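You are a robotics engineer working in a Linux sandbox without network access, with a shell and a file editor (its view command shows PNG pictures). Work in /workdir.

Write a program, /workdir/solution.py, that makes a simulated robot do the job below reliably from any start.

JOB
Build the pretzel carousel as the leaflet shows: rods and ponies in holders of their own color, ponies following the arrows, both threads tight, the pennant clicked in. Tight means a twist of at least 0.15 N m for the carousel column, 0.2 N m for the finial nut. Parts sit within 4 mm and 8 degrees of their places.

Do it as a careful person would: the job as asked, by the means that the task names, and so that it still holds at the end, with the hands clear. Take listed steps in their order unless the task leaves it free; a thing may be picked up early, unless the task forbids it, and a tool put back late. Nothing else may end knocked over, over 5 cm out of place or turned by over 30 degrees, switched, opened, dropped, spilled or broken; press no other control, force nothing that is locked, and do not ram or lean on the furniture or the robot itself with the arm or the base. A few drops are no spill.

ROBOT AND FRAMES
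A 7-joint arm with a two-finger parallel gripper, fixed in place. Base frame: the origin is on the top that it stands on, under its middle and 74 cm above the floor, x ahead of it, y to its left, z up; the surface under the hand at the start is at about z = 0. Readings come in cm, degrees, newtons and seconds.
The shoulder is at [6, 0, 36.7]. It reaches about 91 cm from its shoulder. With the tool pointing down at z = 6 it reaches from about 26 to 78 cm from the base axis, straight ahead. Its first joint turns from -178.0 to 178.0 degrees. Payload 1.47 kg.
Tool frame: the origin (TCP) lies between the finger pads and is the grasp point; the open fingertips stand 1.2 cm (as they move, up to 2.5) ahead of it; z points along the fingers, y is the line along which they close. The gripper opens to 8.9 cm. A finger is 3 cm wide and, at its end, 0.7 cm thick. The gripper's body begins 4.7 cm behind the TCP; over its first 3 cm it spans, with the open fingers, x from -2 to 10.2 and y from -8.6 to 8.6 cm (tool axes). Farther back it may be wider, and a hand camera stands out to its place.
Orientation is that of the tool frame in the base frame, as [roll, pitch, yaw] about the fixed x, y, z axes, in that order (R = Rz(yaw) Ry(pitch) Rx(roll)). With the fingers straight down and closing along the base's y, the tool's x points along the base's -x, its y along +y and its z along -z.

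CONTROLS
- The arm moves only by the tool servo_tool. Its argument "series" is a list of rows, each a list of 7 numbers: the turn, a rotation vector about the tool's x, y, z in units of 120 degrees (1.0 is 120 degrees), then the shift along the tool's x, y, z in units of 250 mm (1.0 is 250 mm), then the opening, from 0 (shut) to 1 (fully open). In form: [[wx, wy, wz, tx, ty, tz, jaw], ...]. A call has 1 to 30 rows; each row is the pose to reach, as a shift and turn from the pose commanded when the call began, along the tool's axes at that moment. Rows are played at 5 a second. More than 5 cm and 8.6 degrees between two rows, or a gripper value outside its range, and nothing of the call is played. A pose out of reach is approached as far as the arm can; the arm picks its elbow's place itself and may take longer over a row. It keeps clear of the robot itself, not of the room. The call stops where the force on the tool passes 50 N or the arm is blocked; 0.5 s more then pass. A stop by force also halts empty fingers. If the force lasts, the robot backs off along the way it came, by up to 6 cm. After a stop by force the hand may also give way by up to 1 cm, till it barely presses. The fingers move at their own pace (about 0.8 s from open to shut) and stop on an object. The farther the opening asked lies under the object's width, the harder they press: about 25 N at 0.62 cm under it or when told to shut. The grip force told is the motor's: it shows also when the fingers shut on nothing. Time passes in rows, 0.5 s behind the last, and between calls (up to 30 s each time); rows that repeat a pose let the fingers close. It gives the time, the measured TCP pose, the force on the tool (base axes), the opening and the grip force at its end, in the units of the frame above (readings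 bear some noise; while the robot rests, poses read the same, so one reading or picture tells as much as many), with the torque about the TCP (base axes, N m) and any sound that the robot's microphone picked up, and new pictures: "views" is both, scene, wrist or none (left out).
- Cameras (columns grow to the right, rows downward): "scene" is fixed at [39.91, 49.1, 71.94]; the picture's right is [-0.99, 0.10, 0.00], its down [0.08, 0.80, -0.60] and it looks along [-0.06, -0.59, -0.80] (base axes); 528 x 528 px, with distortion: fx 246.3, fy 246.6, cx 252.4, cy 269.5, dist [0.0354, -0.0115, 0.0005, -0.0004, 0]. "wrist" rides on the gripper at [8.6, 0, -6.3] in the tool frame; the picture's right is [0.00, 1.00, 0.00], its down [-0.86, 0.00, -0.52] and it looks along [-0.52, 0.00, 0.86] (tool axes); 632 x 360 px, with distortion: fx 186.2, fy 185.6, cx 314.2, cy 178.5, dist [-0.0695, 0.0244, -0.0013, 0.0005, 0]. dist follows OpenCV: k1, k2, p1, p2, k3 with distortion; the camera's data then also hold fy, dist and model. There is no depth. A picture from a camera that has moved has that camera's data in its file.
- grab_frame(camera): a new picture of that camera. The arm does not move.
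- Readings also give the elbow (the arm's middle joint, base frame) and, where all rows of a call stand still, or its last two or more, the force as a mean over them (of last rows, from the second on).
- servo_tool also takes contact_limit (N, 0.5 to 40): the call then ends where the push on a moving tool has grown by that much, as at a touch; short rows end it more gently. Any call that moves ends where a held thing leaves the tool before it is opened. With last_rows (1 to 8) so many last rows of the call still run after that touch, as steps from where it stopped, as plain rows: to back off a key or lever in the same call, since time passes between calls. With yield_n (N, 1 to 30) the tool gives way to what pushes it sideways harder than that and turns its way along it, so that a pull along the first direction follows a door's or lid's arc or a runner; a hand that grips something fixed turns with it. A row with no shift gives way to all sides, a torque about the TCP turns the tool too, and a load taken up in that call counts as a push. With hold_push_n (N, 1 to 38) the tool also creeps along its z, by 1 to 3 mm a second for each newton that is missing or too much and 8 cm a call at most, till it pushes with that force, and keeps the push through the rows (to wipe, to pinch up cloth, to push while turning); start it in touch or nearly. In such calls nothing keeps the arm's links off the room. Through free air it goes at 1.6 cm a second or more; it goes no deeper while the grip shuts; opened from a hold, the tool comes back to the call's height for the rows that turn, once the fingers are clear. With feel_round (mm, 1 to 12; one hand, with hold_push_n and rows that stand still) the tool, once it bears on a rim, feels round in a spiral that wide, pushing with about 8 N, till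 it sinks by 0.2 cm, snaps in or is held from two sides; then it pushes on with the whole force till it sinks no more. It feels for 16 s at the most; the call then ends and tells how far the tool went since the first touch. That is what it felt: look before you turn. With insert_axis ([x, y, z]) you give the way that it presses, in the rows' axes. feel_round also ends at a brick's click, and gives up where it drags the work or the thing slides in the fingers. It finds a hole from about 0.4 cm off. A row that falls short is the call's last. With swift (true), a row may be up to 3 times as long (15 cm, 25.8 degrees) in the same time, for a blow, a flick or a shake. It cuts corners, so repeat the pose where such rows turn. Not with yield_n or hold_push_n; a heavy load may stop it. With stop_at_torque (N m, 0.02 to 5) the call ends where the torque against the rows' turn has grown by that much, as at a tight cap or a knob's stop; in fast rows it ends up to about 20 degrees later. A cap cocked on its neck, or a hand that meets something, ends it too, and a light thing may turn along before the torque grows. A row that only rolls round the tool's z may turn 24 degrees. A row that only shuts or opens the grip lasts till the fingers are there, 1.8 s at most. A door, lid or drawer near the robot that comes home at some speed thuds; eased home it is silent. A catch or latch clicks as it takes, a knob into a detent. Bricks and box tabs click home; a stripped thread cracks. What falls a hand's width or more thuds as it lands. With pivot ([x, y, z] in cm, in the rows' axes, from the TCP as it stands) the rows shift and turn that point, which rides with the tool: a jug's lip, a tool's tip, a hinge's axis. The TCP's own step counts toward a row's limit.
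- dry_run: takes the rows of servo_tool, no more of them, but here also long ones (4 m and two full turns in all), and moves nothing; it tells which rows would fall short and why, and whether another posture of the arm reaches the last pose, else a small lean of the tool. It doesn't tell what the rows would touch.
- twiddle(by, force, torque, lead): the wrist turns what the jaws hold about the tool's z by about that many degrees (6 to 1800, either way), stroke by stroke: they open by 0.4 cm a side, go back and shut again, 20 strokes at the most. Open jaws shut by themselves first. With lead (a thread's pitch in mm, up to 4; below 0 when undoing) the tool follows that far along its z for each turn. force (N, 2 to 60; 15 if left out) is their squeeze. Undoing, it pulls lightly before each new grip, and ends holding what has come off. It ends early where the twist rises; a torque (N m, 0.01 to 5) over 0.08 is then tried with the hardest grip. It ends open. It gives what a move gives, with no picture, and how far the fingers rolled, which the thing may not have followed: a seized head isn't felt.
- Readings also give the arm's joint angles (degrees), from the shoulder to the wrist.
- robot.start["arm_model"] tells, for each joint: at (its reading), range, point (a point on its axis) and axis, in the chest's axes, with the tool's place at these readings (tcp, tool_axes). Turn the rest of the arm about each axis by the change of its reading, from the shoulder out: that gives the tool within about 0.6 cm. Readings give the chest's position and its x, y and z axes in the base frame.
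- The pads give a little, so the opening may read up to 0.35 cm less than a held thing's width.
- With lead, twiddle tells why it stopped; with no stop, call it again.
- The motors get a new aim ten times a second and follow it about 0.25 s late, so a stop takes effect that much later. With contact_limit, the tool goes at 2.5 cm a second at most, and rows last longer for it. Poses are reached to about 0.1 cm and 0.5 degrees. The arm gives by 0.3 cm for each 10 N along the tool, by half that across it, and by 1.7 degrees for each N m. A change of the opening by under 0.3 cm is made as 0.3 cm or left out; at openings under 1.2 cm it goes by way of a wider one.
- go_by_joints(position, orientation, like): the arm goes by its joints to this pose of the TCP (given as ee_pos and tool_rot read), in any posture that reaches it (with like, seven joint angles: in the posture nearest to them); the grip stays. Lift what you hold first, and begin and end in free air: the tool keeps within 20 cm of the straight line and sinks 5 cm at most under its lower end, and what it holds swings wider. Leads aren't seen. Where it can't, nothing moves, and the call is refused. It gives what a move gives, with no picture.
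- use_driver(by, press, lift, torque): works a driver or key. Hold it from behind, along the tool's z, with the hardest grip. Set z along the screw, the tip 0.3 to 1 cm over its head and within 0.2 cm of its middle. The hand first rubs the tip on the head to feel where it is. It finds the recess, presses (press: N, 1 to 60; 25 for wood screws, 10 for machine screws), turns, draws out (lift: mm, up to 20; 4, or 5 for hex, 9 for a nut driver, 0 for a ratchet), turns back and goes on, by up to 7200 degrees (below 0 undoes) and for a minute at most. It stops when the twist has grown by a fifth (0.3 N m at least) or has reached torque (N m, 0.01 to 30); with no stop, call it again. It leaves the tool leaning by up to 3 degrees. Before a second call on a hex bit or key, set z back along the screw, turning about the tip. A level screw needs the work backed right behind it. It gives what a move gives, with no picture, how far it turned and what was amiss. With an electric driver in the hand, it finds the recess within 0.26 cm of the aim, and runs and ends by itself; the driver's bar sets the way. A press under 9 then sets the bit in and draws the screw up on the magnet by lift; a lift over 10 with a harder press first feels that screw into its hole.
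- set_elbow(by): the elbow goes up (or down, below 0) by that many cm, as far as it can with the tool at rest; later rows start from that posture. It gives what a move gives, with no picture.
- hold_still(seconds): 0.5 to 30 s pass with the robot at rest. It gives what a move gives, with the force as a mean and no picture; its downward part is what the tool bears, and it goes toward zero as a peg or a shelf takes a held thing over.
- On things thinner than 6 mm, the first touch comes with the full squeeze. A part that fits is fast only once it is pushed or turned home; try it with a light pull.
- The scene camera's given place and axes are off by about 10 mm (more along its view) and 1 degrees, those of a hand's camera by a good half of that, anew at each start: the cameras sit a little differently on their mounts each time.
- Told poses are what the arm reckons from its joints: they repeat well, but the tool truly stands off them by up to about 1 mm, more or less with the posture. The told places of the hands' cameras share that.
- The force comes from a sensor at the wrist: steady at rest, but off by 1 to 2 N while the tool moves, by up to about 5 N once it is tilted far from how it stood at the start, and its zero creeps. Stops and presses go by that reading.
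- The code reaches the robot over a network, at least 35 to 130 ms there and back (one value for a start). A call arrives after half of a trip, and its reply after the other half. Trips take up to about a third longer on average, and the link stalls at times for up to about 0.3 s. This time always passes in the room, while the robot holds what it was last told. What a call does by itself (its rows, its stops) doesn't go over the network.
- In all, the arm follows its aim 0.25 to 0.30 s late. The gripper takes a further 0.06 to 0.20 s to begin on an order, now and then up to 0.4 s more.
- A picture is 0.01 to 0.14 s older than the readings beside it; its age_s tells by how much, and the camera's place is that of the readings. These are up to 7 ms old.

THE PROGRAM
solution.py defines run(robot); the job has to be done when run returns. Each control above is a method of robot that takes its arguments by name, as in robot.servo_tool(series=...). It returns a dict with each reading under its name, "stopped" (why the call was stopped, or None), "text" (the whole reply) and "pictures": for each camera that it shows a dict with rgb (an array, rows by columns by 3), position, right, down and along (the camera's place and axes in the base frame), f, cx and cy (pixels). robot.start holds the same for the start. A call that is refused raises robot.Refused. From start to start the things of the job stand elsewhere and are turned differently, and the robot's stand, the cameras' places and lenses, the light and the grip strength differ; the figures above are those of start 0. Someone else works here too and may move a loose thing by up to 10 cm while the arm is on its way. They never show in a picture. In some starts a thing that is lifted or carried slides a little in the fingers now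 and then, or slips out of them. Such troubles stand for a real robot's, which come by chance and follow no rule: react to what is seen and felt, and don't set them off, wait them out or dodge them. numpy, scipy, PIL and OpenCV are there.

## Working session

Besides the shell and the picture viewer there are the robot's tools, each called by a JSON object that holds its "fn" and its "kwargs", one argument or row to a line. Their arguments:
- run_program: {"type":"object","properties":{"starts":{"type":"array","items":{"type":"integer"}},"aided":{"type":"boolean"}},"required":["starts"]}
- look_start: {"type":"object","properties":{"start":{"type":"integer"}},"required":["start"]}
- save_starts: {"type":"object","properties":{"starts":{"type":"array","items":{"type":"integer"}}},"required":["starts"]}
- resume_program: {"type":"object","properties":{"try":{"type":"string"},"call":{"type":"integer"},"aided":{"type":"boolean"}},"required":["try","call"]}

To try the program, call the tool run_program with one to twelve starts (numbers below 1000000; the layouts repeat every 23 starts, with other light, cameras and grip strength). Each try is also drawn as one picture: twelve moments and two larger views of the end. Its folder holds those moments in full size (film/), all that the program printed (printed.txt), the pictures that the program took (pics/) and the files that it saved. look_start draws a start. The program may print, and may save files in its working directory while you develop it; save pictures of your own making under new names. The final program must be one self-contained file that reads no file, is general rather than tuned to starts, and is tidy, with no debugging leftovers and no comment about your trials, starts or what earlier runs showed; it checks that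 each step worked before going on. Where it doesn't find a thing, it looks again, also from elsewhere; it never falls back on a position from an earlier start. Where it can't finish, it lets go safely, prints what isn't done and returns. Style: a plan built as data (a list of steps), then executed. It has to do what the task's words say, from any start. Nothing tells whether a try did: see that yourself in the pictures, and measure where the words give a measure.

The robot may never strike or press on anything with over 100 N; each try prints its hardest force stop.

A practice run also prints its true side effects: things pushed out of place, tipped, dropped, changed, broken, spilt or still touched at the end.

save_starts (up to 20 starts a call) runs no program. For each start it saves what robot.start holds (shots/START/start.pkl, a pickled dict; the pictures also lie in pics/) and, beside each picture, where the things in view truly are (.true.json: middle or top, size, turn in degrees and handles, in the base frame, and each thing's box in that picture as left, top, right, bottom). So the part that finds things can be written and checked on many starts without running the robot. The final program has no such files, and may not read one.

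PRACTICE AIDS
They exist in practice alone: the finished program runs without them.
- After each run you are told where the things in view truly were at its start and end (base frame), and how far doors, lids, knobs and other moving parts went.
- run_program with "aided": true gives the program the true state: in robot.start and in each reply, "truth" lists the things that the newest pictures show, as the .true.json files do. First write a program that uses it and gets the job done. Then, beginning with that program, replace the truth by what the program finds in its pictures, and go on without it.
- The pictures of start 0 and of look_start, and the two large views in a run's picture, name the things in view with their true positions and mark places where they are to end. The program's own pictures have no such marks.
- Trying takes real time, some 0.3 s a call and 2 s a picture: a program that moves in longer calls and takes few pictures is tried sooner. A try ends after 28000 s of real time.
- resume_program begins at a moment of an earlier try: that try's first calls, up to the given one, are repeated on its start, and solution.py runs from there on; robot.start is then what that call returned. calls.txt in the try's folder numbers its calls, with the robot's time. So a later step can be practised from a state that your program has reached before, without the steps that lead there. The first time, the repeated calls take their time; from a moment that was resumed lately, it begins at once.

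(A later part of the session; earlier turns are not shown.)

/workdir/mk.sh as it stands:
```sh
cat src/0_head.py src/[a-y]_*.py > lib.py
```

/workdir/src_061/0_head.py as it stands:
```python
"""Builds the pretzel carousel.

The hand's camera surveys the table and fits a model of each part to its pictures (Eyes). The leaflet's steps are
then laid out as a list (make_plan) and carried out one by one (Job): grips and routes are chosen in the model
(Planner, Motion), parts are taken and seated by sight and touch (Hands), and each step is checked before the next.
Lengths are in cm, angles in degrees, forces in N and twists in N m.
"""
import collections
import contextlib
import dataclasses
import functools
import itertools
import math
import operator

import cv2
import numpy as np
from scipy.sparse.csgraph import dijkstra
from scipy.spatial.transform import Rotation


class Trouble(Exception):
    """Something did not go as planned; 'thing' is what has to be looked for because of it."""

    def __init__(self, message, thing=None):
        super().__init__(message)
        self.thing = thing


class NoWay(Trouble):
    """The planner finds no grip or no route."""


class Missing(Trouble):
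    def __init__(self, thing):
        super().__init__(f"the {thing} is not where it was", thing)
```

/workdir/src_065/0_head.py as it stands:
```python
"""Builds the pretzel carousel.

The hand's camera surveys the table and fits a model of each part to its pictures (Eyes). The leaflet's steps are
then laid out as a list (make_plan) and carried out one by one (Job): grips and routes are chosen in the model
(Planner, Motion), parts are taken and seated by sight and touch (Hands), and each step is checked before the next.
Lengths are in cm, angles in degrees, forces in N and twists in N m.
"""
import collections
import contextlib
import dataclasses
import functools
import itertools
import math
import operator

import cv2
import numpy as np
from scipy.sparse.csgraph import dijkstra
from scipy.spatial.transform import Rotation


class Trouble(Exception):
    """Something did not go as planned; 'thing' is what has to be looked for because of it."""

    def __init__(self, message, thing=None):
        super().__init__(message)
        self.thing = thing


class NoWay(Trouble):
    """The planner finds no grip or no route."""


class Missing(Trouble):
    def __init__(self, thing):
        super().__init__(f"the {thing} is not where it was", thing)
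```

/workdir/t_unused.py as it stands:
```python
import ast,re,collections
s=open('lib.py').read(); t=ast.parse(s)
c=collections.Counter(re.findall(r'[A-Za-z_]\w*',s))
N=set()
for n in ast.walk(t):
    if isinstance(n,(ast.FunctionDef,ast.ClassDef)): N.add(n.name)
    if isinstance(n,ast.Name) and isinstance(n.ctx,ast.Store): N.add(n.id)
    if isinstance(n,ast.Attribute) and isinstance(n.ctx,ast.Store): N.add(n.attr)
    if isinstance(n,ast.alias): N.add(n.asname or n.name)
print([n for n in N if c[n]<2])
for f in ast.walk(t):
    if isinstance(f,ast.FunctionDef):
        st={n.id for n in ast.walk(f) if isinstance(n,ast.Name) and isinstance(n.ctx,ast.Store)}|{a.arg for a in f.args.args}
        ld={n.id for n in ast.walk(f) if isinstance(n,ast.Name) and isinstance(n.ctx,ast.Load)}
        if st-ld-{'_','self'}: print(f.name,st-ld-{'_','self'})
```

```bash
cd /workdir && sh mk.sh && awk 'length>130' lib.py; python3 t_unused.py; cp lib.py solution.py && cp -r src src_067 && wc -l solution.py && python3 -c "import solution; print('ok')" && grep -n "open(\|pickle\|truth\|import " solution.py
```

```text
['__add__']
2602 solution.py
ok
8:import collections
9:import contextlib
10:import dataclasses
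11:import functools
12:import itertools
13:import math
14:import operator
16:import cv2
17:import numpy as np
18:from scipy.sparse.csgraph import dijkstra
19:from scipy.spatial.transform import Rotation
```

{"fn": "run_program", "kwargs": {
  "starts": [1070,1071,1072,1073,1074,1075,1076,1077,1078,1079,1080,1081]
}}

```text
start 1070: the program ran to its end; ended at 1409 s after 654 calls; force stops 0; side effects: none; picture: runs/067_start1070/film.png
truly, at the start (base frame, cm): carousel base middle [33.4, 10.8, 2.1], turned -53.0 degrees; rod guide middle [19.8, 24.4, 1.0], turned 48.0 degrees; pink pretzel rod middle [38.3, -6.2, 7.4], turned 131.0 degrees; white pretzel rod middle [47.0, 1.2, 7.4], turned 131.0 degrees; pink pretzel rod middle [41.2, -3.7, 7.4], turned 131.0 degrees; white pretzel rod middle [49.9, 3.7, 7.4], turned 131.0 degrees; pink pretzel rod middle [44.1, -1.3, 7.4], turned 131.0 degrees; white pretzel rod middle [52.7, 6.2, 7.4], turned 131.0 degrees; blue pony middle [43.0, -17.3, 4.0], turned -78.0 degrees; yellow pony middle [48.8, -16.1, 4.0], turned -78.0 degrees; purple pony middle [54.7, -14.8, 4.0], turned -78.0 degrees; blue pony middle [44.7, -25.7, 4.0], turned -78.0 degrees; yellow pony middle [50.6, -24.5, 4.0], turned -78.0 degrees; purple pony middle [56.5, -23.3, 4.0], turned -78.0 degrees; striped canopy middle [8.3, 51.0, 2.9], turned 44.0 degrees; carousel column middle [22.7, 2.7, 1.1], turned 164.0 degrees
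truly, at the end (base frame, cm): carousel base middle [31.3, -31.4, 2.1], turned -53.0 degrees; pink pretzel rod middle [30.7, -27.5, 8.8], turned 105.0 degrees; white pretzel rod middle [27.6, -29.9, 8.8], turned -172.0 degrees; white pretzel rod middle [34.4, -29.0, 8.8], turned 38.0 degrees; blue pony middle [26.8, -25.5, 5.6], turned -143.0 degrees; yellow pony middle [23.9, -32.4, 5.6], turned -83.0 degrees; yellow pony middle [38.7, -30.5, 5.6], turned 97.0 degrees; purple pony middle [34.1, -24.6, 5.6], turned 157.0 degrees; striped canopy middle [31.3, -31.4, 15.9], turned -164.0 degrees; carousel column middle [31.3, -31.4, 11.2], turned -57.0 degrees; finial nut middle [31.3, -31.4, 20.2], turned -65.0 degrees; pennant middle [29.6, -31.6, 22.7], turned -172.0 degrees; pony board middle [49.7, -20.2, 1.1], turned -79.0 degrees; rod holder middle [43.8, -1.5, 1.5], turned -49.0 degrees
done: make room round the base
screw on the column: the column is not where it was
done: screw on the column
done: seat the rod guide
done: seat the white rod
done: seat the white rod
done: seat the white rod
done: seat the pink rod
done: seat the pink rod
done: seat the pink rod
done: seat the yellow pony
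done: seat the blue pony
seat the blue pony: something is in the way
done: seat the blue pony
done: seat the yellow pony
done: seat the purple pony
done: seat the purple pony
done: look over the base
done: seat the canopy
done: screw on the finial nut
done: click in the pennant
done: look over the base

start 1071: the program ran to its end; ended at 1273 s after 598 calls; force stops 0; side effects: none; picture: runs/067_start1071/film.png
truly, at the start (base frame, cm): carousel base middle [40.3, 28.1, 2.1], turned 101.0 degrees; rod guide middle [19.8, 29.6, 1.0], turned 22.0 degrees; pink pretzel rod middle [57.2, 11.8, 7.4], turned 179.0 degrees; white pretzel rod middle [57.5, 23.2, 7.4], turned 179.0 degrees; pink pretzel rod middle [57.3, 15.6, 7.4], turned 179.0 degrees; white pretzel rod middle [57.6, 27.0, 7.4], turned 179.0 degrees; pink pretzel rod middle [57.4, 19.4, 7.4], turned 179.0 degrees; white pretzel rod middle [57.7, 30.8, 7.4], turned 179.0 degrees; blue pony middle [68.9, 19.0, 4.0], turned -10.0 degrees; yellow pony middle [69.9, 24.9, 4.0], turned -10.0 degrees; purple pony middle [70.9, 30.8, 4.0], turned -10.0 degrees; blue pony middle [77.3, 17.5, 4.0], turned -10.0 degrees; yellow pony middle [78.3, 23.4, 4.0], turned -10.0 degrees; purple pony middle [79.3, 29.4, 4.0], turned -10.0 degrees; striped canopy middle [-2.1, 30.9, 2.9], turned -43.0 degrees; carousel column middle [44.3, 6.4, 1.1], turned -133.0 degrees
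truly, at the end (base frame, cm): carousel base middle [40.3, 28.1, 2.1], turned 101.0 degrees; blue pony middle [38.9, 35.4, 5.6], turned -170.0 degrees; yellow pony middle [33.3, 30.5, 5.6], turned -109.0 degrees; purple pony middle [34.7, 23.3, 5.6], turned -48.0 degrees; striped canopy middle [40.3, 28.1, 15.9], turned -25.0 degrees; finial nut middle [40.3, 28.1, 20.2], turned -123.0 degrees; pennant middle [41.5, 29.2, 22.7], turned 43.0 degrees; leaflet middle [37.6, 50.8, 13.3], turned -1.0 degrees; peg block middle [23.5, 15.0, 1.2], turned 0.0 degrees
done: make room round the base
done: screw on the column
done: seat the rod guide
done: seat the pink rod
done: seat the pink rod
done: seat the pink rod
done: seat the white rod
done: seat the white rod
done: seat the white rod
done: seat the blue pony
done: seat the yellow pony
done: seat the purple pony
done: seat the blue pony
done: seat the yellow pony
done: seat the purple pony
done: look over the base
done: seat the canopy
done: screw on the finial nut
done: click in the pennant
done: look over the base

start 1072: the program ran to its end; ended at 1835 s after 893 calls; force stops 0; side effects: none; picture: runs/067_start1072/film.png
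truly, at the start (base frame, cm): carousel base middle [33.9, 14.7, 2.1], turned -55.0 degrees; rod guide middle [59.8, 13.3, 1.0], turned 23.0 degrees; pink pretzel rod middle [23.1, 1.3, 7.4], turned 48.0 degrees; white pretzel rod middle [31.6, -6.3, 7.4], turned 48.0 degrees; pink pretzel rod middle [25.9, -1.2, 7.4], turned 48.0 degrees; white pretzel rod middle [34.4, -8.9, 7.4], turned 48.0 degrees; pink pretzel rod middle [28.7, -3.8, 7.4], turned 48.0 degrees; white pretzel rod middle [37.2, -11.4, 7.4], turned 48.0 degrees; blue pony middle [22.2, -16.5, 4.0], turned -141.0 degrees; yellow pony middle [25.9, -21.2, 4.0], turned -141.0 degrees; purple pony middle [29.7, -25.9, 4.0], turned -141.0 degrees; blue pony middle [15.5, -21.9, 4.0], turned -141.0 degrees; yellow pony middle [19.2, -26.6, 4.0], turned -141.0 degrees; purple pony middle [23.0, -31.2, 4.0], turned -141.0 degrees; striped canopy middle [82.4, 23.8, 2.9], turned -158.0 degrees; carousel column middle [51.9, 2.8, 1.1], turned 155.0 degrees
truly, at the end (base frame, cm): carousel base middle [34.6, 35.6, 2.1], turned -54.0 degrees; purple pony middle [31.6, 28.9, 5.6], turned -24.0 degrees; blue pony middle [30.2, 41.6, 5.6], turned -144.0 degrees; yellow pony middle [27.2, 34.8, 5.6], turned -85.0 degrees; striped canopy middle [34.5, 35.6, 15.9], turned -103.0 degrees; finial nut middle [34.6, 35.6, 20.2], turned -176.0 degrees; pennant middle [34.4, 37.2, 22.7], turned 97.0 degrees
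done: make room round the base
screw on the column: something is in the way
done: screw on the column
done: seat the rod guide
done: seat the white rod
done: seat the white rod
done: seat the white rod
done: seat the pink rod
done: seat the pink rod
done: seat the pink rod
done: seat the purple pony
done: seat the purple pony
done: seat the yellow pony
done: seat the yellow pony
done: seat the blue pony
seat the blue pony: the arm was stopped on its way: the held thing left the tool; the commanded pose is now the measured one
seat the blue pony: no grip serves for the blue pony
done: seat the blue pony
done: look over the base
done: seat the canopy
screw on the finial nut: the finial nut is not where it was
done: screw on the finial nut
done: click in the pennant
done: look over the base

start 1073: the program ran to its end; ended at 1450 s after 695 calls; force stops 0; side effects: none; picture: runs/067_start1073/film.png
truly, at the start (base frame, cm): carousel base middle [31.8, 7.0, 2.1], turned 39.0 degrees; rod guide middle [44.8, -6.4, 1.0], turned 47.0 degrees; pink pretzel rod middle [23.1, -9.3, 7.4], turned 36.0 degrees; white pretzel rod middle [29.9, -18.5, 7.4], turned 36.0 degrees; pink pretzel rod middle [25.4, -12.3, 7.4], turned 36.0 degrees; white pretzel rod middle [32.1, -21.5, 7.4], turned 36.0 degrees; pink pretzel rod middle [27.6, -15.4, 7.4], turned 36.0 degrees; white pretzel rod middle [34.4, -24.6, 7.4], turned 36.0 degrees; blue pony middle [8.8, -19.4, 4.0], turned -125.0 degrees; yellow pony middle [13.7, -22.9, 4.0], turned -125.0 degrees; purple pony middle [18.6, -26.3, 4.0], turned -125.0 degrees; blue pony middle [3.9, -26.4, 4.0], turned -125.0 degrees; yellow pony middle [8.8, -29.9, 4.0], turned -125.0 degrees; purple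 pony middle [13.7, -33.3, 4.0], turned -125.0 degrees; striped canopy middle [72.0, 21.8, 2.9], turned 71.0 degrees; carousel column middle [55.9, 12.2, 1.1], turned 179.0 degrees
truly, at the end (base frame, cm): carousel base middle [32.4, 25.5, 2.1], turned 39.0 degrees; pink pretzel rod middle [34.9, 22.4, 8.8], turned 25.0 degrees; white pretzel rod middle [31.0, 21.7, 8.8], turned -6.0 degrees; pink pretzel rod middle [28.4, 24.8, 8.8], turned -140.0 degrees; yellow pony middle [33.6, 18.2, 5.6], turned 9.0 degrees; purple pony middle [39.4, 22.9, 5.6], turned 69.0 degrees; blue pony middle [26.7, 20.8, 5.6], turned -50.0 degrees; purple pony middle [25.5, 28.1, 5.6], turned -111.0 degrees; striped canopy middle [32.5, 25.5, 15.9], turned 115.0 degrees; carousel column middle [32.4, 25.5, 11.2], turned 157.0 degrees; finial nut middle [32.4, 25.5, 20.2], turned 84.0 degrees; pennant middle [32.2, 27.1, 22.7], turned 99.0 degrees; peg block middle [45.1, 15.9, 1.2], turned -135.0 degrees
done: make room round the base
done: screw on the column
done: seat the rod guide
done: seat the white rod
done: seat the white rod
done: seat the white rod
done: seat the pink rod
done: seat the pink rod
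done: seat the pink rod
done: seat the purple pony
done: seat the yellow pony
done: seat the purple pony
done: seat the blue pony
done: seat the yellow pony
done: seat the blue pony
done: look over the base
done: seat the canopy
done: screw on the finial nut
done: click in the pennant
done: look over the base

start 1074: the program ran to its end; ended at 1436 s after 722 calls; force stops 0; side effects: none; picture: runs/067_start1074/film.png
truly, at the start (base frame, cm): carousel base middle [26.6, 14.1, 2.1], turned -86.0 degrees; rod guide middle [32.8, 35.0, 1.0], turned -95.0 degrees; pink pretzel rod middle [23.3, -4.3, 7.4], turned 94.0 degrees; white pretzel rod middle [34.6, -3.5, 7.4], turned 94.0 degrees; pink pretzel rod middle [27.1, -4.0, 7.4], turned 94.0 degrees; white pretzel rod middle [38.4, -3.2, 7.4], turned 94.0 degrees; pink pretzel rod middle [30.8, -3.8, 7.4], turned 94.0 degrees; white pretzel rod middle [42.2, -2.9, 7.4], turned 94.0 degrees; blue pony middle [17.9, -18.0, 4.0], turned -73.0 degrees; yellow pony middle [23.7, -16.3, 4.0], turned -73.0 degrees; purple pony middle [29.4, -14.6, 4.0], turned -73.0 degrees; blue pony middle [20.4, -26.3, 4.0], turned -73.0 degrees; yellow pony middle [26.1, -24.6, 4.0], turned -73.0 degrees; purple pony middle [31.9, -22.9, 4.0], turned -73.0 degrees; striped canopy middle [38.2, 55.5, 2.9], turned 123.0 degrees; carousel column middle [7.1, 43.8, 1.1], turned 89.0 degrees
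truly, at the end (base frame, cm): carousel base middle [34.1, 17.9, 2.1], turned -67.0 degrees; purple pony middle [38.5, 23.9, 5.6], turned 143.0 degrees; blue pony middle [31.2, 24.8, 5.6], turned -157.0 degrees; yellow pony middle [26.7, 18.8, 5.6], turned -98.0 degrees; purple pony middle [29.6, 12.0, 5.6], turned -37.0 degrees; striped canopy middle [34.0, 17.9, 15.9], turned 126.0 degrees; finial nut middle [34.1, 17.9, 20.2], turned -95.0 degrees; pennant middle [32.8, 19.0, 22.7], turned 140.0 degrees; peg block middle [20.0, 31.5, 1.2], turned -90.0 degrees; rod holder middle [30.6, -3.8, 1.5], turned -86.0 degrees; leaflet middle [56.0, 13.3, 13.3], turned -91.0 degrees
done: make room round the base
done: screw on the column
done: seat the rod guide
done: seat the white rod
done: seat the white rod
done: seat the white rod
done: seat the pink rod
done: seat the pink rod
seat the pink rod: the pink rod is not where it was
done: seat the pink rod
done: seat the purple pony
done: seat the yellow pony
done: seat the blue pony
done: seat the purple pony
done: seat the yellow pony
done: seat the blue pony
done: look over the base
done: seat the canopy
done: screw on the finial nut
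done: click in the pennant
done: look over the base

start 1075: the program ran to its end; ended at 2016 s after 1028 calls; force stops 0; side effects: none; picture: runs/067_start1075/film.png
truly, at the start (base frame, cm): carousel base middle [27.3, 21.7, 2.1], turned 123.0 degrees; rod guide middle [56.0, 11.1, 1.0], turned -145.0 degrees; pink pretzel rod middle [26.7, -3.4, 7.4], turned 42.0 degrees; white pretzel rod middle [34.2, -11.9, 7.4], turned 42.0 degrees; pink pretzel rod middle [29.2, -6.2, 7.4], turned 42.0 degrees; white pretzel rod middle [36.8, -14.8, 7.4], turned 42.0 degrees; pink pretzel rod middle [31.7, -9.1, 7.4], turned 42.0 degrees; white pretzel rod middle [39.3, -17.6, 7.4], turned 42.0 degrees; blue pony middle [19.7, -14.3, 4.0], turned -141.0 degrees; yellow pony middle [23.5, -19.0, 4.0], turned -141.0 degrees; purple pony middle [27.3, -23.6, 4.0], turned -141.0 degrees; blue pony middle [13.1, -19.8, 4.0], turned -141.0 degrees; yellow pony middle [16.9, -24.4, 4.0], turned -141.0 degrees; purple pony middle [20.7, -29.1, 4.0], turned -141.0 degrees; striped canopy middle [68.8, 36.5, 2.9], turned -36.0 degrees; carousel column middle [78.2, 20.6, 1.1], turned -130.0 degrees
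truly, at the end (base frame, cm): carousel base middle [38.9, 8.2, 2.1], turned 123.0 degrees; white pretzel rod middle [42.7, 7.3, 8.8], turned 80.0 degrees; pink pretzel rod middle [40.0, 4.6, 8.8], turned 1.0 degrees; white pretzel rod middle [36.1, 5.2, 8.8], turned 17.0 degrees; blue pony middle [42.9, 2.0, 5.6], turned 33.0 degrees; yellow pony middle [46.3, 8.6, 5.6], turned 93.0 degrees; purple pony middle [35.5, 1.6, 5.6], turned -27.0 degrees; blue pony middle [34.8, 14.4, 5.6], turned -148.0 degrees; yellow pony middle [31.5, 7.8, 5.6], turned -87.0 degrees; striped canopy middle [38.8, 8.1, 15.9], turned 42.0 degrees; carousel column middle [38.9, 8.2, 11.2], turned -19.0 degrees; finial nut middle [38.9, 8.2, 20.2], turned -97.0 degrees; pennant middle [39.6, 9.7, 22.7], turned 64.0 degrees; rod holder middle [31.5, -8.9, 1.5], turned -138.0 degrees; peg block middle [50.6, 22.3, 1.2], turned -135.0 degrees; pony board middle [20.1, -21.9, 1.1], turned -141.0 degrees
done: make room round the base
done: screw on the column
done: seat the rod guide
done: seat the white rod
done: seat the white rod
done: seat the white rod
done: seat the pink rod
done: seat the pink rod
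done: seat the pink rod
done: seat the purple pony
seat the purple pony: the purple pony doesn't go in
done: make room round the base
done: seat the purple pony
seat the yellow pony: the yellow pony is not where it was
done: seat the yellow pony
seat the yellow pony: the yellow pony is not where it was
seat the yellow pony: things don't stand as planned
done: seat the yellow pony
done: seat the blue pony
done: seat the blue pony
done: look over the base
seat the canopy: the arm was stopped on its way: the held thing left the tool; the commanded pose is now the measured one
done: seat the canopy
done: screw on the finial nut
done: click in the pennant
done: look over the base

start 1076: the program ran to its end; ended at 1670 s after 884 calls; force stops 0; side effects: none; picture: runs/067_start1076/film.png
truly, at the start (base frame, cm): carousel base middle [37.8, -2.5, 2.1], turned -135.0 degrees; rod guide middle [53.1, 8.2, 1.0], turned -153.0 degrees; pink pretzel rod middle [22.0, -6.1, 7.4], turned 49.0 degrees; white pretzel rod middle [30.6, -13.5, 7.4], turned 49.0 degrees; pink pretzel rod middle [24.9, -8.6, 7.4], turned 49.0 degrees; white pretzel rod middle [33.5, -16.0, 7.4], turned 49.0 degrees; pink pretzel rod middle [27.8, -11.0, 7.4], turned 49.0 degrees; white pretzel rod middle [36.4, -18.5, 7.4], turned 49.0 degrees; blue pony middle [17.9, -18.9, 4.0], turned -156.0 degrees; yellow pony middle [20.3, -24.4, 4.0], turned -156.0 degrees; purple pony middle [22.7, -29.9, 4.0], turned -156.0 degrees; blue pony middle [10.0, -22.3, 4.0], turned -156.0 degrees; yellow pony middle [12.4, -27.8, 4.0], turned -156.0 degrees; purple pony middle [14.8, -33.3, 4.0], turned -156.0 degrees; striped canopy middle [72.3, 21.2, 2.9], turned -14.0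 degrees; carousel column middle [22.2, 5.1, 1.1], turned -152.0 degrees
truly, at the end (base frame, cm): carousel base middle [37.8, -2.5, 2.1], turned -135.0 degrees; blue pony middle [43.1, 2.7, 5.6], turned 135.0 degrees; yellow pony middle [35.9, 4.7, 5.6], turned -165.0 degrees; purple pony middle [30.7, -0.5, 5.6], turned -105.0 degrees; striped canopy middle [37.8, -2.5, 15.9], turned -34.0 degrees; finial nut middle [37.8, -2.5, 20.2], turned 11.0 degrees; pennant middle [38.6, -1.0, 22.7], turned 61.0 degrees; rod holder middle [27.7, -10.9, 1.5], turned -131.0 degrees; peg block middle [43.5, 15.2, 1.2], turned -135.0 degrees; leaflet middle [54.6, -22.1, 13.3], turned -133.0 degrees; pony board middle [16.2, -26.3, 1.1], turned -156.0 degrees
done: make room round the base
done: screw on the column
done: seat the rod guide
done: seat the white rod
done: seat the white rod
done: seat the white rod
done: seat the pink rod
done: seat the pink rod
done: seat the pink rod
done: seat the purple pony
done: seat the purple pony
done: seat the yellow pony
done: seat the yellow pony
seat the blue pony: the blue pony doesn't go in
done: seat the blue pony
seat the blue pony: the blue pony doesn't go in
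done: seat the blue pony
done: look over the base
done: seat the canopy
screw on the finial nut: the finial nut is not where it was
done: screw on the finial nut
done: click in the pennant
done: look over the base

start 1077: the program ran to its end; ended at 2168 s after 1084 calls; force stops 0; side effects: none; picture: runs/067_start1077/film.png
truly, at the start (base frame, cm): carousel base middle [32.3, 36.0, 2.1], turned -86.0 degrees; rod guide middle [34.8, 56.5, 1.0], turned -165.0 degrees; pink pretzel rod middle [20.9, 21.8, 7.4], turned 87.0 degrees; white pretzel rod middle [32.3, 21.2, 7.4], turned 87.0 degrees; pink pretzel rod middle [24.7, 21.6, 7.4], turned 87.0 degrees; white pretzel rod middle [36.1, 21.0, 7.4], turned 87.0 degrees; pink pretzel rod middle [28.5, 21.4, 7.4], turned 87.0 degrees; white pretzel rod middle [39.9, 20.8, 7.4], turned 87.0 degrees; blue pony middle [28.3, 1.9, 4.0], turned -54.0 degrees; yellow pony middle [33.1, 5.4, 4.0], turned -54.0 degrees; purple pony middle [37.9, 9.0, 4.0], turned -54.0 degrees; blue pony middle [33.3, -5.1, 4.0], turned -54.0 degrees; yellow pony middle [38.2, -1.5, 4.0], turned -54.0 degrees; purple pony middle [43.0, 2.0, 4.0], turned -54.0 degrees; striped canopy middle [33.2, 77.6, 2.9], turned 54.0 degrees; carousel column middle [14.8, 33.2, 1.1], turned 4.0 degrees
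truly, at the end (base frame, cm): carousel base middle [32.3, 36.0, 2.1], turned -86.0 degrees; pink pretzel rod middle [28.3, 35.8, 8.8], turned -146.0 degrees; white pretzel rod middle [30.1, 39.3, 8.8], turned 124.0 degrees; blue pony middle [32.8, 28.6, 5.6], turned 4.0 degrees; blue pony middle [31.8, 43.4, 5.6], turned -176.0 degrees; yellow pony middle [25.6, 39.2, 5.6], turned -117.0 degrees; purple pony middle [26.1, 31.9, 5.6], turned -56.0 degrees; striped canopy middle [32.3, 36.0, 15.9], turned 61.0 degrees; finial nut middle [32.3, 36.0, 20.2], turned 161.0 degrees; pennant middle [32.6, 37.6, 22.7], turned 80.0 degrees; rod holder middle [28.3, 21.4, 1.5], turned -93.0 degrees; peg block middle [20.0, 51.5, 1.2], turned -90.0 degrees; leaflet middle [55.5, 38.5, 13.3], turned -93.0 degrees
done: make room round the base
screw on the column: the arm was stopped on its way: the held thing left the tool; the commanded pose is now the measured one
done: screw on the column
done: seat the rod guide
done: seat the white rod
done: seat the white rod
done: seat the white rod
done: seat the pink rod
done: seat the pink rod
done: seat the pink rod
done: seat the purple pony
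done: seat the purple pony
seat the yellow pony: the arm was stopped on its way: the held thing left the tool; the commanded pose is now the measured one
seat the yellow pony: the yellow pony is not where it was
seat the yellow pony: things don't stand as planned
done: seat the yellow pony
done: seat the blue pony
seat the yellow pony: something is in the way
seat the yellow pony: the arm was stopped on its way: the held thing left the tool; the commanded pose is now the measured one
done: seat the yellow pony
done: seat the blue pony
done: look over the base
done: seat the canopy
done: screw on the finial nut
done: click in the pennant
done: look over the base

start 1078: the program ran to its end; ended at 1349 s after 618 calls; force stops 0; side effects: none; picture: runs/067_start1078/film.png
truly, at the start (base frame, cm): carousel base middle [33.9, -3.4, 2.1], turned -51.0 degrees; rod guide middle [28.2, 22.6, 1.0], turned 37.0 degrees; pink pretzel rod middle [44.8, -15.6, 7.4], turned 129.0 degrees; white pretzel rod middle [53.6, -8.4, 7.4], turned 129.0 degrees; pink pretzel rod middle [47.7, -13.2, 7.4], turned 129.0 degrees; white pretzel rod middle [56.5, -6.0, 7.4], turned 129.0 degrees; pink pretzel rod middle [50.7, -10.8, 7.4], turned 129.0 degrees; white pretzel rod middle [59.5, -3.6, 7.4], turned 129.0 degrees; blue pony middle [54.7, -28.8, 4.0], turned -24.0 degrees; yellow pony middle [57.1, -23.3, 4.0], turned -24.0 degrees; purple pony middle [59.5, -17.8, 4.0], turned -24.0 degrees; blue pony middle [62.5, -32.3, 4.0], turned -24.0 degrees; yellow pony middle [65.0, -26.8, 4.0], turned -24.0 degrees; purple pony middle [67.4, -21.3, 4.0], turned -24.0 degrees; striped canopy middle [6.9, 33.8, 2.9], turned 96.0 degrees; carousel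 column middle [46.8, 7.8, 1.1], turned -58.0 degrees
truly, at the end (base frame, cm): carousel base middle [34.7, -37.7, 2.1], turned -51.0 degrees; blue pony middle [39.4, -43.4, 5.6], turned 39.0 degrees; yellow pony middle [27.4, -38.8, 5.6], turned -81.0 degrees; purple pony middle [32.1, -44.6, 5.6], turned -21.0 degrees; blue pony middle [30.0, -31.9, 5.6], turned -141.0 degrees; yellow pony middle [42.0, -36.5, 5.6], turned 99.0 degrees; purple pony middle [37.4, -30.8, 5.6], turned 159.0 degrees; striped canopy middle [34.7, -37.7, 15.9], turned -174.0 degrees; finial nut middle [34.7, -37.7, 20.2], turned -102.0 degrees; pennant middle [33.1, -37.9, 22.7], turned -170.0 degrees; rod holder middle [50.5, -10.9, 1.5], turned -51.0 degrees; pony board middle [61.3, -25.1, 1.1], turned -24.0 degrees
done: make room round the base
done: screw on the column
seat the rod guide: the rod guide is not where it was
done: seat the rod guide
done: seat the pink rod
done: seat the pink rod
done: seat the white rod
done: seat the pink rod
done: seat the white rod
done: seat the white rod
done: seat the yellow pony
done: seat the purple pony
done: seat the blue pony
done: seat the yellow pony
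done: seat the purple pony
done: seat the blue pony
done: look over the base
done: seat the canopy
done: screw on the finial nut
done: click in the pennant
done: look over the base

start 1079: the program ran to its end; ended at 1447 s after 688 calls; force stops 0; side effects: none; picture: runs/067_start1079/film.png
truly, at the start (base frame, cm): carousel base middle [47.1, 1.3, 2.1], turned -136.0 degrees; rod guide middle [63.4, 14.5, 1.0], turned -121.0 degrees; pink pretzel rod middle [25.7, 0.3, 7.4], turned 40.0 degrees; white pretzel rod middle [33.1, -8.4, 7.4], turned 40.0 degrees; pink pretzel rod middle [28.2, -2.6, 7.4], turned 40.0 degrees; white pretzel rod middle [35.5, -11.3, 7.4], turned 40.0 degrees; pink pretzel rod middle [30.6, -5.5, 7.4], turned 40.0 degrees; white pretzel rod middle [38.0, -14.2, 7.4], turned 40.0 degrees; blue pony middle [16.3, -15.8, 4.0], turned -113.0 degrees; yellow pony middle [21.8, -18.2, 4.0], turned -113.0 degrees; purple pony middle [27.3, -20.6, 4.0], turned -113.0 degrees; blue pony middle [12.9, -23.7, 4.0], turned -113.0 degrees; yellow pony middle [18.4, -26.1, 4.0], turned -113.0 degrees; purple pony middle [23.9, -28.5, 4.0], turned -113.0 degrees; striped canopy middle [73.7, 31.1, 2.9], turned 48.0 degrees; carousel column middle [41.9, 27.0, 1.1], turned 32.0 degrees
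truly, at the end (base frame, cm): carousel base middle [47.1, 1.3, 2.1], turned -136.0 degrees; pink pretzel rod middle [44.3, 4.2, 8.8], turned 164.0 degrees; white pretzel rod middle [48.2, 5.1, 8.8], turned 105.0 degrees; blue pony middle [41.8, -3.9, 5.6], turned -45.0 degrees; blue pony middle [52.4, 6.5, 5.6], turned 134.0 degrees; yellow pony middle [45.3, 8.5, 5.6], turned -166.0 degrees; purple pony middle [40.0, 3.3, 5.6], turned -106.0 degrees; striped canopy middle [47.1, 1.2, 15.9], turned 28.0 degrees; carousel column middle [47.1, 1.3, 11.2], turned -89.0 degrees; finial nut middle [47.1, 1.3, 20.2], turned 80.0 degrees; pennant middle [48.3, 2.4, 22.7], turned 43.0 degrees; rod holder middle [30.5, -5.4, 1.5], turned -140.0 degrees; peg block middle [50.6, 22.3, 1.2], turned -135.0 degrees; leaflet middle [64.3, -14.8, 13.3], turned -135.0 degrees
done: make room round the base
done: screw on the column
done: seat the rod guide
done: seat the white rod
done: seat the white rod
done: seat the white rod
done: seat the pink rod
done: seat the pink rod
done: seat the pink rod
done: seat the purple pony
done: seat the purple pony
done: seat the yellow pony
done: seat the blue pony
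done: seat the yellow pony
done: seat the blue pony
done: look over the base
done: seat the canopy
done: screw on the finial nut
done: click in the pennant
done: look over the base

start 1080: the program ran to its end; ended at 2971 s after 1429 calls; force stops 0; side effects: none; picture: runs/067_start1080/film.png
truly, at the start (base frame, cm): carousel base middle [39.5, 8.1, 2.1], turned 51.0 degrees; rod guide middle [64.7, 13.2, 1.0], turned -137.0 degrees; pink pretzel rod middle [25.6, -1.4, 7.4], turned 43.0 degrees; white pretzel rod middle [33.4, -9.8, 7.4], turned 43.0 degrees; pink pretzel rod middle [28.2, -4.2, 7.4], turned 43.0 degrees; white pretzel rod middle [35.9, -12.6, 7.4], turned 43.0 degrees; pink pretzel rod middle [30.8, -7.0, 7.4], turned 43.0 degrees; white pretzel rod middle [38.5, -15.4, 7.4], turned 43.0 degrees; blue pony middle [16.9, -14.5, 4.0], turned -126.0 degrees; yellow pony middle [21.7, -18.0, 4.0], turned -126.0 degrees; purple pony middle [26.6, -21.5, 4.0], turned -126.0 degrees; blue pony middle [11.9, -21.5, 4.0], turned -126.0 degrees; yellow pony middle [16.7, -25.0, 4.0], turned -126.0 degrees; purple pony middle [21.6, -28.5, 4.0], turned -126.0 degrees; striped canopy middle [79.3, 26.1, 2.9], turned -147.0 degrees; carousel column middle [47.1, 28.2, 1.1], turned -6.0 degrees
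truly, at the end (base frame, cm): carousel base middle [39.5, 8.2, 2.1], turned 51.0 degrees; pink pretzel rod middle [40.1, 12.1, 8.8], turned 111.0 degrees; blue pony middle [44.2, 13.9, 5.6], turned 140.0 degrees; yellow pony middle [36.9, 15.1, 5.6], turned -159.0 degrees; purple pony middle [32.1, 9.4, 5.6], turned -100.0 degrees; striped canopy middle [39.4, 8.1, 15.9], turned -143.0 degrees; finial nut middle [39.5, 8.2, 20.2], turned -60.0 degrees; pennant middle [48.2, 12.8, 0.3], turned 157.0 degrees; peg block middle [55.3, 22.3, 1.2], turned -128.0 degrees; rod holder middle [30.5, -6.7, 1.5], turned -137.0 degrees
done: make room round the base
done: screw on the column
done: seat the rod guide
done: seat the white rod
done: seat the white rod
done: seat the white rod
done: seat the pink rod
done: seat the pink rod
done: seat the pink rod
seat the purple pony: the purple pony is not where it was
seat the purple pony: no grip serves for the purple pony
done: seat the purple pony
done: seat the yellow pony
seat the yellow pony: nothing bears the yellow pony
seat the yellow pony: nothing bears the yellow pony
done: seat the yellow pony
done: seat the blue pony
done: seat the blue pony
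seat the purple pony: no grip serves for the purple pony
seat the purple pony: the purple pony doesn't go in
seat the purple pony: the arm was stopped on its way: the held thing left the tool; the commanded pose is now the measured one
seat the purple pony: the purple pony is not where it was
done: seat the purple pony
done: look over the base
done: seat the canopy
done: screw on the finial nut
click in the pennant: the pennant has missed its hole
done: make room round the base
click in the pennant: the pennant has missed its hole
done: make room round the base
click in the pennant: the arm was stopped on its way: the held thing left the tool; the commanded pose is now the measured one
click in the pennant: no grip serves for the pennant
click in the pennant: no grip serves for the pennant
click in the pennant: no grip serves for the pennant
click in the pennant: no grip serves for the pennant
click in the pennant: no grip serves for the pennant
click in the pennant: no grip serves for the pennant
click in the pennant: no grip serves for the pennant
click in the pennant: no grip serves for the pennant
click in the pennant: no grip serves for the pennant
not done: click in the pennant
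not done: look over the base

start 1081: the program ran to its end; ended at 1398 s after 675 calls; force stops 0; side effects: none; picture: runs/067_start1081/film.png
truly, at the start (base frame, cm): carousel base middle [22.5, -6.1, 2.1], turned 90.0 degrees; rod guide middle [32.3, 11.3, 1.0], turned -90.0 degrees; pink pretzel rod middle [18.5, -21.2, 7.4], turned 89.0 degrees; white pretzel rod middle [29.9, -21.4, 7.4], turned 89.0 degrees; pink pretzel rod middle [22.3, -21.3, 7.4], turned 89.0 degrees; white pretzel rod middle [33.7, -21.5, 7.4], turned 89.0 degrees; pink pretzel rod middle [26.1, -21.3, 7.4], turned 89.0 degrees; white pretzel rod middle [37.5, -21.5, 7.4], turned 89.0 degrees; blue pony middle [18.1, -31.3, 4.0], turned -118.0 degrees; yellow pony middle [23.4, -34.1, 4.0], turned -118.0 degrees; purple pony middle [28.7, -36.9, 4.0], turned -118.0 degrees; blue pony middle [14.0, -38.9, 4.0], turned -118.0 degrees; yellow pony middle [19.3, -41.7, 4.0], turned -118.0 degrees; purple pony middle [24.6, -44.5, 4.0], turned -118.0 degrees; striped canopy middle [48.8, 32.1, 2.9], turned 166.0 degrees; carousel column middle [13.6, 35.5, 1.1], turned -161.0 degrees
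truly, at the end (base frame, cm): carousel base middle [-0.8, -33.0, 2.1], turned 109.0 degrees; white pretzel rod middle [0.0, -29.0, 8.8], turned 110.0 degrees; pink pretzel rod middle [3.0, -31.6, 8.8], turned 95.0 degrees; white pretzel rod middle [2.2, -35.6, 8.8], turned 19.0 degrees; blue pony middle [-3.2, -26.0, 5.6], turned -161.0 degrees; yellow pony middle [6.4, -34.4, 5.6], turned 79.0 degrees; blue pony middle [1.6, -40.0, 5.6], turned 19.0 degrees; purple pony middle [4.1, -27.4, 5.6], turned 139.0 degrees; striped canopy middle [-0.8, -33.0, 15.9], turned -51.0 degrees; carousel column middle [-0.8, -33.0, 11.2], turned 128.0 degrees; rod holder middle [25.9, -21.3, 1.5], turned -91.0 degrees; pony board middle [21.2, -38.4, 1.1], turned -117.0 degrees; peg block middle [20.0, 11.5, 1.2], turned -90.0 degrees; leaflet middle [52.4, -12.0, 13.3], turned -90.0 degrees
done: make room round the base
done: screw on the column
done: seat the rod guide
done: seat the white rod
done: seat the white rod
done: seat the white rod
done: seat the pink rod
done: seat the pink rod
done: seat the pink rod
done: seat the yellow pony
done: seat the purple pony
done: seat the purple pony
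done: seat the blue pony
done: seat the yellow pony
done: seat the blue pony
done: look over the base
done: seat the canopy
done: screw on the finial nut
done: click in the pennant
done: look over the base
```

```bash
cd /workdir && ls runs | grep ^067 && cat t_last.py && grep -c . runs/067_start1080/calls.txt && grep -il "warning" runs/067_*/printed.txt; cat t_spot.py | head -50
```

```text
067_start1070
067_start1071
067_start1072
067_start1073
067_start1074
067_start1075
067_start1076
067_start1077
067_start1078
067_start1079
067_start1080
067_start1081
# the last six wrist pictures (pony flanks) of tries -> v/a.png
import sys,glob
from PIL import Image,ImageDraw
ds=sys.argv[1:]; W,H,Z=104,104,1.8
M=Image.new('RGB',(int(6*W*Z),int(len(ds)*H*Z)))
for r,d in enumerate(ds):
    fs=sorted(glob.glob(d+'/pics/*_wrist.png'),key=lambda f:int(f.split('/')[-1].split('_')[0]))[-6:]
    for c,f in enumerate(fs):
        im=Image.open(f).convert('RGB').crop((316-W//2,180-H//2,316+W//2,180+H//2)).resize((int(W*Z),int(H*Z)),Image.LANCZOS).rotate(180)
        ImageDraw.Draw(im).text((3,3),d[-4:],fill=(255,0,0)); M.paste(im,(int(c*W*Z),int(r*H*Z)))
M.save('v/a.png')
1422
# t_spot.py run_start x,y,z from to [half]: crops of all wrist pictures round a point
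import sys,glob,json
import numpy as np, cv2
from PIL import Image
from lib import View
d='runs/%s_start%s'%tuple(sys.argv[1].split(':')); P=np.array([float(v) for v in sys.argv[2].split(',')]); a,b=int(sys.argv[3]),int(sys.argv[4])
half=float(sys.argv[5]) if len(sys.argv)>5 else 6
S=int(sys.argv[6]) if len(sys.argv)>6 else 200
ims=[]
for f in sorted(glob.glob(d+'/pics/*_wrist.json'),key=lambda f:int(f.split('/')[-1].split('_')[0])):
    n=int(f.split('/')[-1].split('_')[0])
    if not a<=n<=b: continue
    p=json.load(open(f)); p['rgb']=np.array(Image.open(f[:-4]+'png').convert('RGB'))
    z=(P-p['position'])@p['along']
    if z<3: continue
    u,v=View(p).project(P[None])[0]
    if not(0<u<632 and 0<v<360): continue
    h=half*186/z
    M=np.array([[S/2/h,0,S/2-u*S/2/h],[0,S/2/h,S/2-v*S/2/h]])
    im=cv2.warpAffine(p['rgb'],M,(S,S),flags=cv2.INTER_CUBIC); cv2.putText(im,str(n),(4,16),0,0.5,(255,255,0),1); ims.append(im)
k=1400//S
while len(ims)%k: ims.append(ims[0]*0)
Image.fromarray(np.concatenate([np.concatenate(ims[i:i+k],1) for i in range(0,len(ims),k)],0)).save('v/a.png'); print(len(ims))
```

```bash
cd /workdir && cat src/q_job.py
```

```text
# ---------------------------------------------------------------- the job

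THREAD_PITCH = 1.35
TRIES = 12

# For each thread: how far it goes down (cm), the twist at which spinning ends, the one asked for and the one aimed at.
Thread = collections.namedtuple("Thread", "travel snug tight firm")
THREADS = {COLUMN: Thread(0.5, 0.12, 0.15, 0.21), NUT: Thread(0.85, 0.25, 0.2, 0.25)}


class Job:
    """Carries out the plan step by step, checks each step and mends what it can."""

    def __init__(self, robot):
        self.arm, self.kit, self.motion, self.scene = Arm(robot), Kit(), Motion(robot.start), Scene()
        self.eyes, self.planner = Eyes(Mover(self.arm, self.motion, self.scene)), Planner(self.motion, self.scene)
        self.hands, self.plan = Hands(self.eyes, self.planner), []

    def prepare(self):
        """Looks the kit over and makes the plan."""
        self.scene.table = Table([View(picture) for picture in self.arm.reading["pictures"].values()])
        self.eyes.study(self.kit, self.eyes.take_stock(self.kit))
        self.plan = make_plan(self.kit, self.motion.kin.shoulder)

    def find_again(self, thing):
        """Looks for a thing anew; the steps that handle it are then open again."""
        thing = thing.root() if thing.fast else thing
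        steps = [step for step in self.plan if step.thing is thing and step.skill != "look_over"]
        for step in steps:
            step.done = False
        self.eyes.locate(thing, [step.seat for step in steps])

    def confirm(self, thing):
        """Makes sure that a thing sits where it was put; where two looks don't make that plain, it is searched for."""
        if not (self.eyes.sits(thing, [self.eyes.look()]) or self.eyes.sits(thing, self.eyes.face(thing))):
            self.settle_doubt(thing)

    def settle_doubt(self, thing):
        seat = thing.seat
        self.find_again(thing)
        if thing.seat is not seat:
            raise Trouble(f"the {thing} doesn't sit right")

    def enclose(self, thing, grips, to_turn=False):
        self.hands.set_aside()
        move = (self.planner.hold_to_turn if to_turn else self.planner.hold)(thing, grips, near=self.arm.joints)
        if not move:
            raise NoWay(f"the {thing} can't be reached")
        self.hands.enclose(thing, move.grip, move.stances[0])

    def make_room_round(self, base, _):
        """Shifts the bare base where the hand can't get all round it."""
        if base.guests:
            return
        if base.held:
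            self.hands.set_aside()
        caution, self.motion.caution = self.motion.caution, 1.3 * self.motion.caution
        site = self.planner.better_site(base, [step for step in self.plan if step.seat])
        self.motion.caution = caution
        if site:
            self.hands.let_go(base, site, self.hands.bring(base, site))
            self.eyes.track(base, [self.eyes.look()])

    def seat(self, thing, seat):
        if thing.seat is not seat:
            self.hands.let_go(thing, seat, self.hands.bring(thing, seat))
        self.confirm(thing)

    def look_over(self, base, _):
        """Makes sure from all sides that no pony has been knocked, nor a rod as long as the canopy doesn't shut them in.
        After a search for one of them, the rest are looked over anew."""
        outward = heading(base.T[:3, 3] - self.motion.kin.shoulder)
        ponies = sorted(self.kit.ponies, key=lambda pony: wrap(heading((pony.T - base.T)[:3, 3]) - outward))
        parts = ponies + ([] if self.kit.canopy.host is base else self.kit.rods)
        while parts:
            flanks = {pony: self.eyes.face(pony) for pony in ponies}
            views = sum(flanks.values(), [])
            self.eyes.track(base, views)
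            doubtful = [part for part in parts if self.eyes.sits(part, flanks.get(part, views), 0.48) is False]
            for part in doubtful:
                self.settle_doubt(part)
            parts = [part for part in parts if doubtful and part not in doubtful]

    def screw_on(self, thing, seat):
        thread, grips = THREADS[thing.shape], thing.shape.rests["upright"].grips
        if thing.seat is seat:
            self.enclose(thing, suited(grips, seat))
        else:
            thing.settle(seat, self.hands.bring(thing, seat))
        slid = self.hands.height_over(thing.T @ self.hands.grip.pose)
        if slid > 0.3:
            self.arm.set_jaws(self.hands.grip.opening)
            self.arm.slide(shifted(self.arm.T, -slid * UP), 0.2, contact_limit=TOUCH)
        start, roll = self.arm.T, self.arm.joints[6]
        if not any(self.arm.call("twiddle", by=1800, torque=thread.snug, lead=THREAD_PITCH)["stopped"] for _ in range(5)):
            raise Trouble(f"the thread of the {thing} doesn't take", thing)
        drift = (self.arm.T - start)[:3, 3] * (1, 1, 0)
        seat.host.local, thing.local = shifted(seat.host.T, drift), shifted(seat.pose, -thread.travel * UP)
        self.hands.way_back, thing.fast = [p + drift for p in self.hands.way_back], True
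        self.arm.set_jaws(self.hands.grip.opening)
        widest = max(grip.width for grip in grips)
        if self.hands.grip.width < widest:
            self.hands.withdraw()
            self.enclose(thing, [grip for grip in grips if grip.width == widest], to_turn=True)
        else:
            self.arm.roll(roll - self.arm.joints[6])
        felt = self.hands.wrench(thing, thread.firm)
        self.hands.withdraw()
        if felt < thread.tight + 0.01:
            raise Trouble(f"the {thing} took a twist of only {felt:.2f} N m")

    def click_in(self, thing, seat):
        def clicked():
            return self.arm.clicks > 0

        if thing.seat is not seat:
            self.arm.clicks = 0
            turn = self.hands.bring(thing, seat)
            self.hands.press(12, 0.6, clicked)
            if not clicked() and (thing.T - seat_pose(seat))[2, 3] < -0.55:
                raise Trouble(f"the {thing} has missed its hole", seat.host)
            self.hands.let_go(thing, seat, turn)
        if not clicked():
            self.enclose(thing, PENNANT_PUSHES)
            self.hands.press(38, 1.5, clicked)
            self.hands.withdraw()
        thing.fast = clicked()
        if not thing.fast:
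            self.confirm(thing)
            raise Trouble(f"the {thing} didn't click")

    def recover(self, trouble):
        """Gets the hand free and finds again what has gone astray."""
        lost = self.hands.back_out() or trouble.thing
        if lost and lost.host and not lost.held:
            carrier = lost.root()
            if carrier is not self.kit.base or not self.eyes.sees(carrier, [self.eyes.look()], NEARLY_KNOWN):
                self.find_again(carrier)
        if lost:
            self.find_again(lost)

    def carry_out(self, step):
        self.motion.caution = 0.5 if step.put_off else 1.0
        getattr(self, step.skill)(step.thing, step.seat)
        step.done, self.planner.failed = True, []
        print("done:", step)

    def next_step(self):
        """The step to try next; None when all are done, or when a stage can't be finished."""
        left = [step for step in self.plan if not step.done]
        ready = [step for step in left if step.stage == left[0].stage and step.tries < TRIES]
        return min(ready, key=lambda step: (not step.thing.held, step.put_off), default=None)

    def execute(self):
        while step := self.next_step():
            try:
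                self.carry_out(step)
            except Trouble as trouble:
                print(f"{step}: {trouble}")
                step.tries += 1
                step.put_off += isinstance(trouble, NoWay)
                try:
                    self.recover(trouble)
                except Trouble as further:
                    print(f"{step}: {further}")
                    step.tries += 1
                    step.put_off += 1

    def stand_down(self):
        """Leaves the hand empty and clear; where no place can be planned, the load is set down right below."""
        with contextlib.suppress(Trouble):
            if not self.hands.back_out():
                self.hands.set_aside()
        with contextlib.suppress(Trouble):
            if self.arm.guests and self.hands.holds():
                self.hands.way_back = [self.arm.T[:3, 3]]
                self.hands.release_below()
            self.hands.withdraw()
            self.hands.mover.retreat()


def run(robot):
    job = Job(robot)
    try:
        job.prepare()
        job.execute()
    except Exception as error:
        print(f"given up: {error!r}")
    if not job.plan:
        print("not done: the whole job")
        return
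    job.stand_down()
    for step in job.plan:
        if not step.done:
            print("not done:", step)
```

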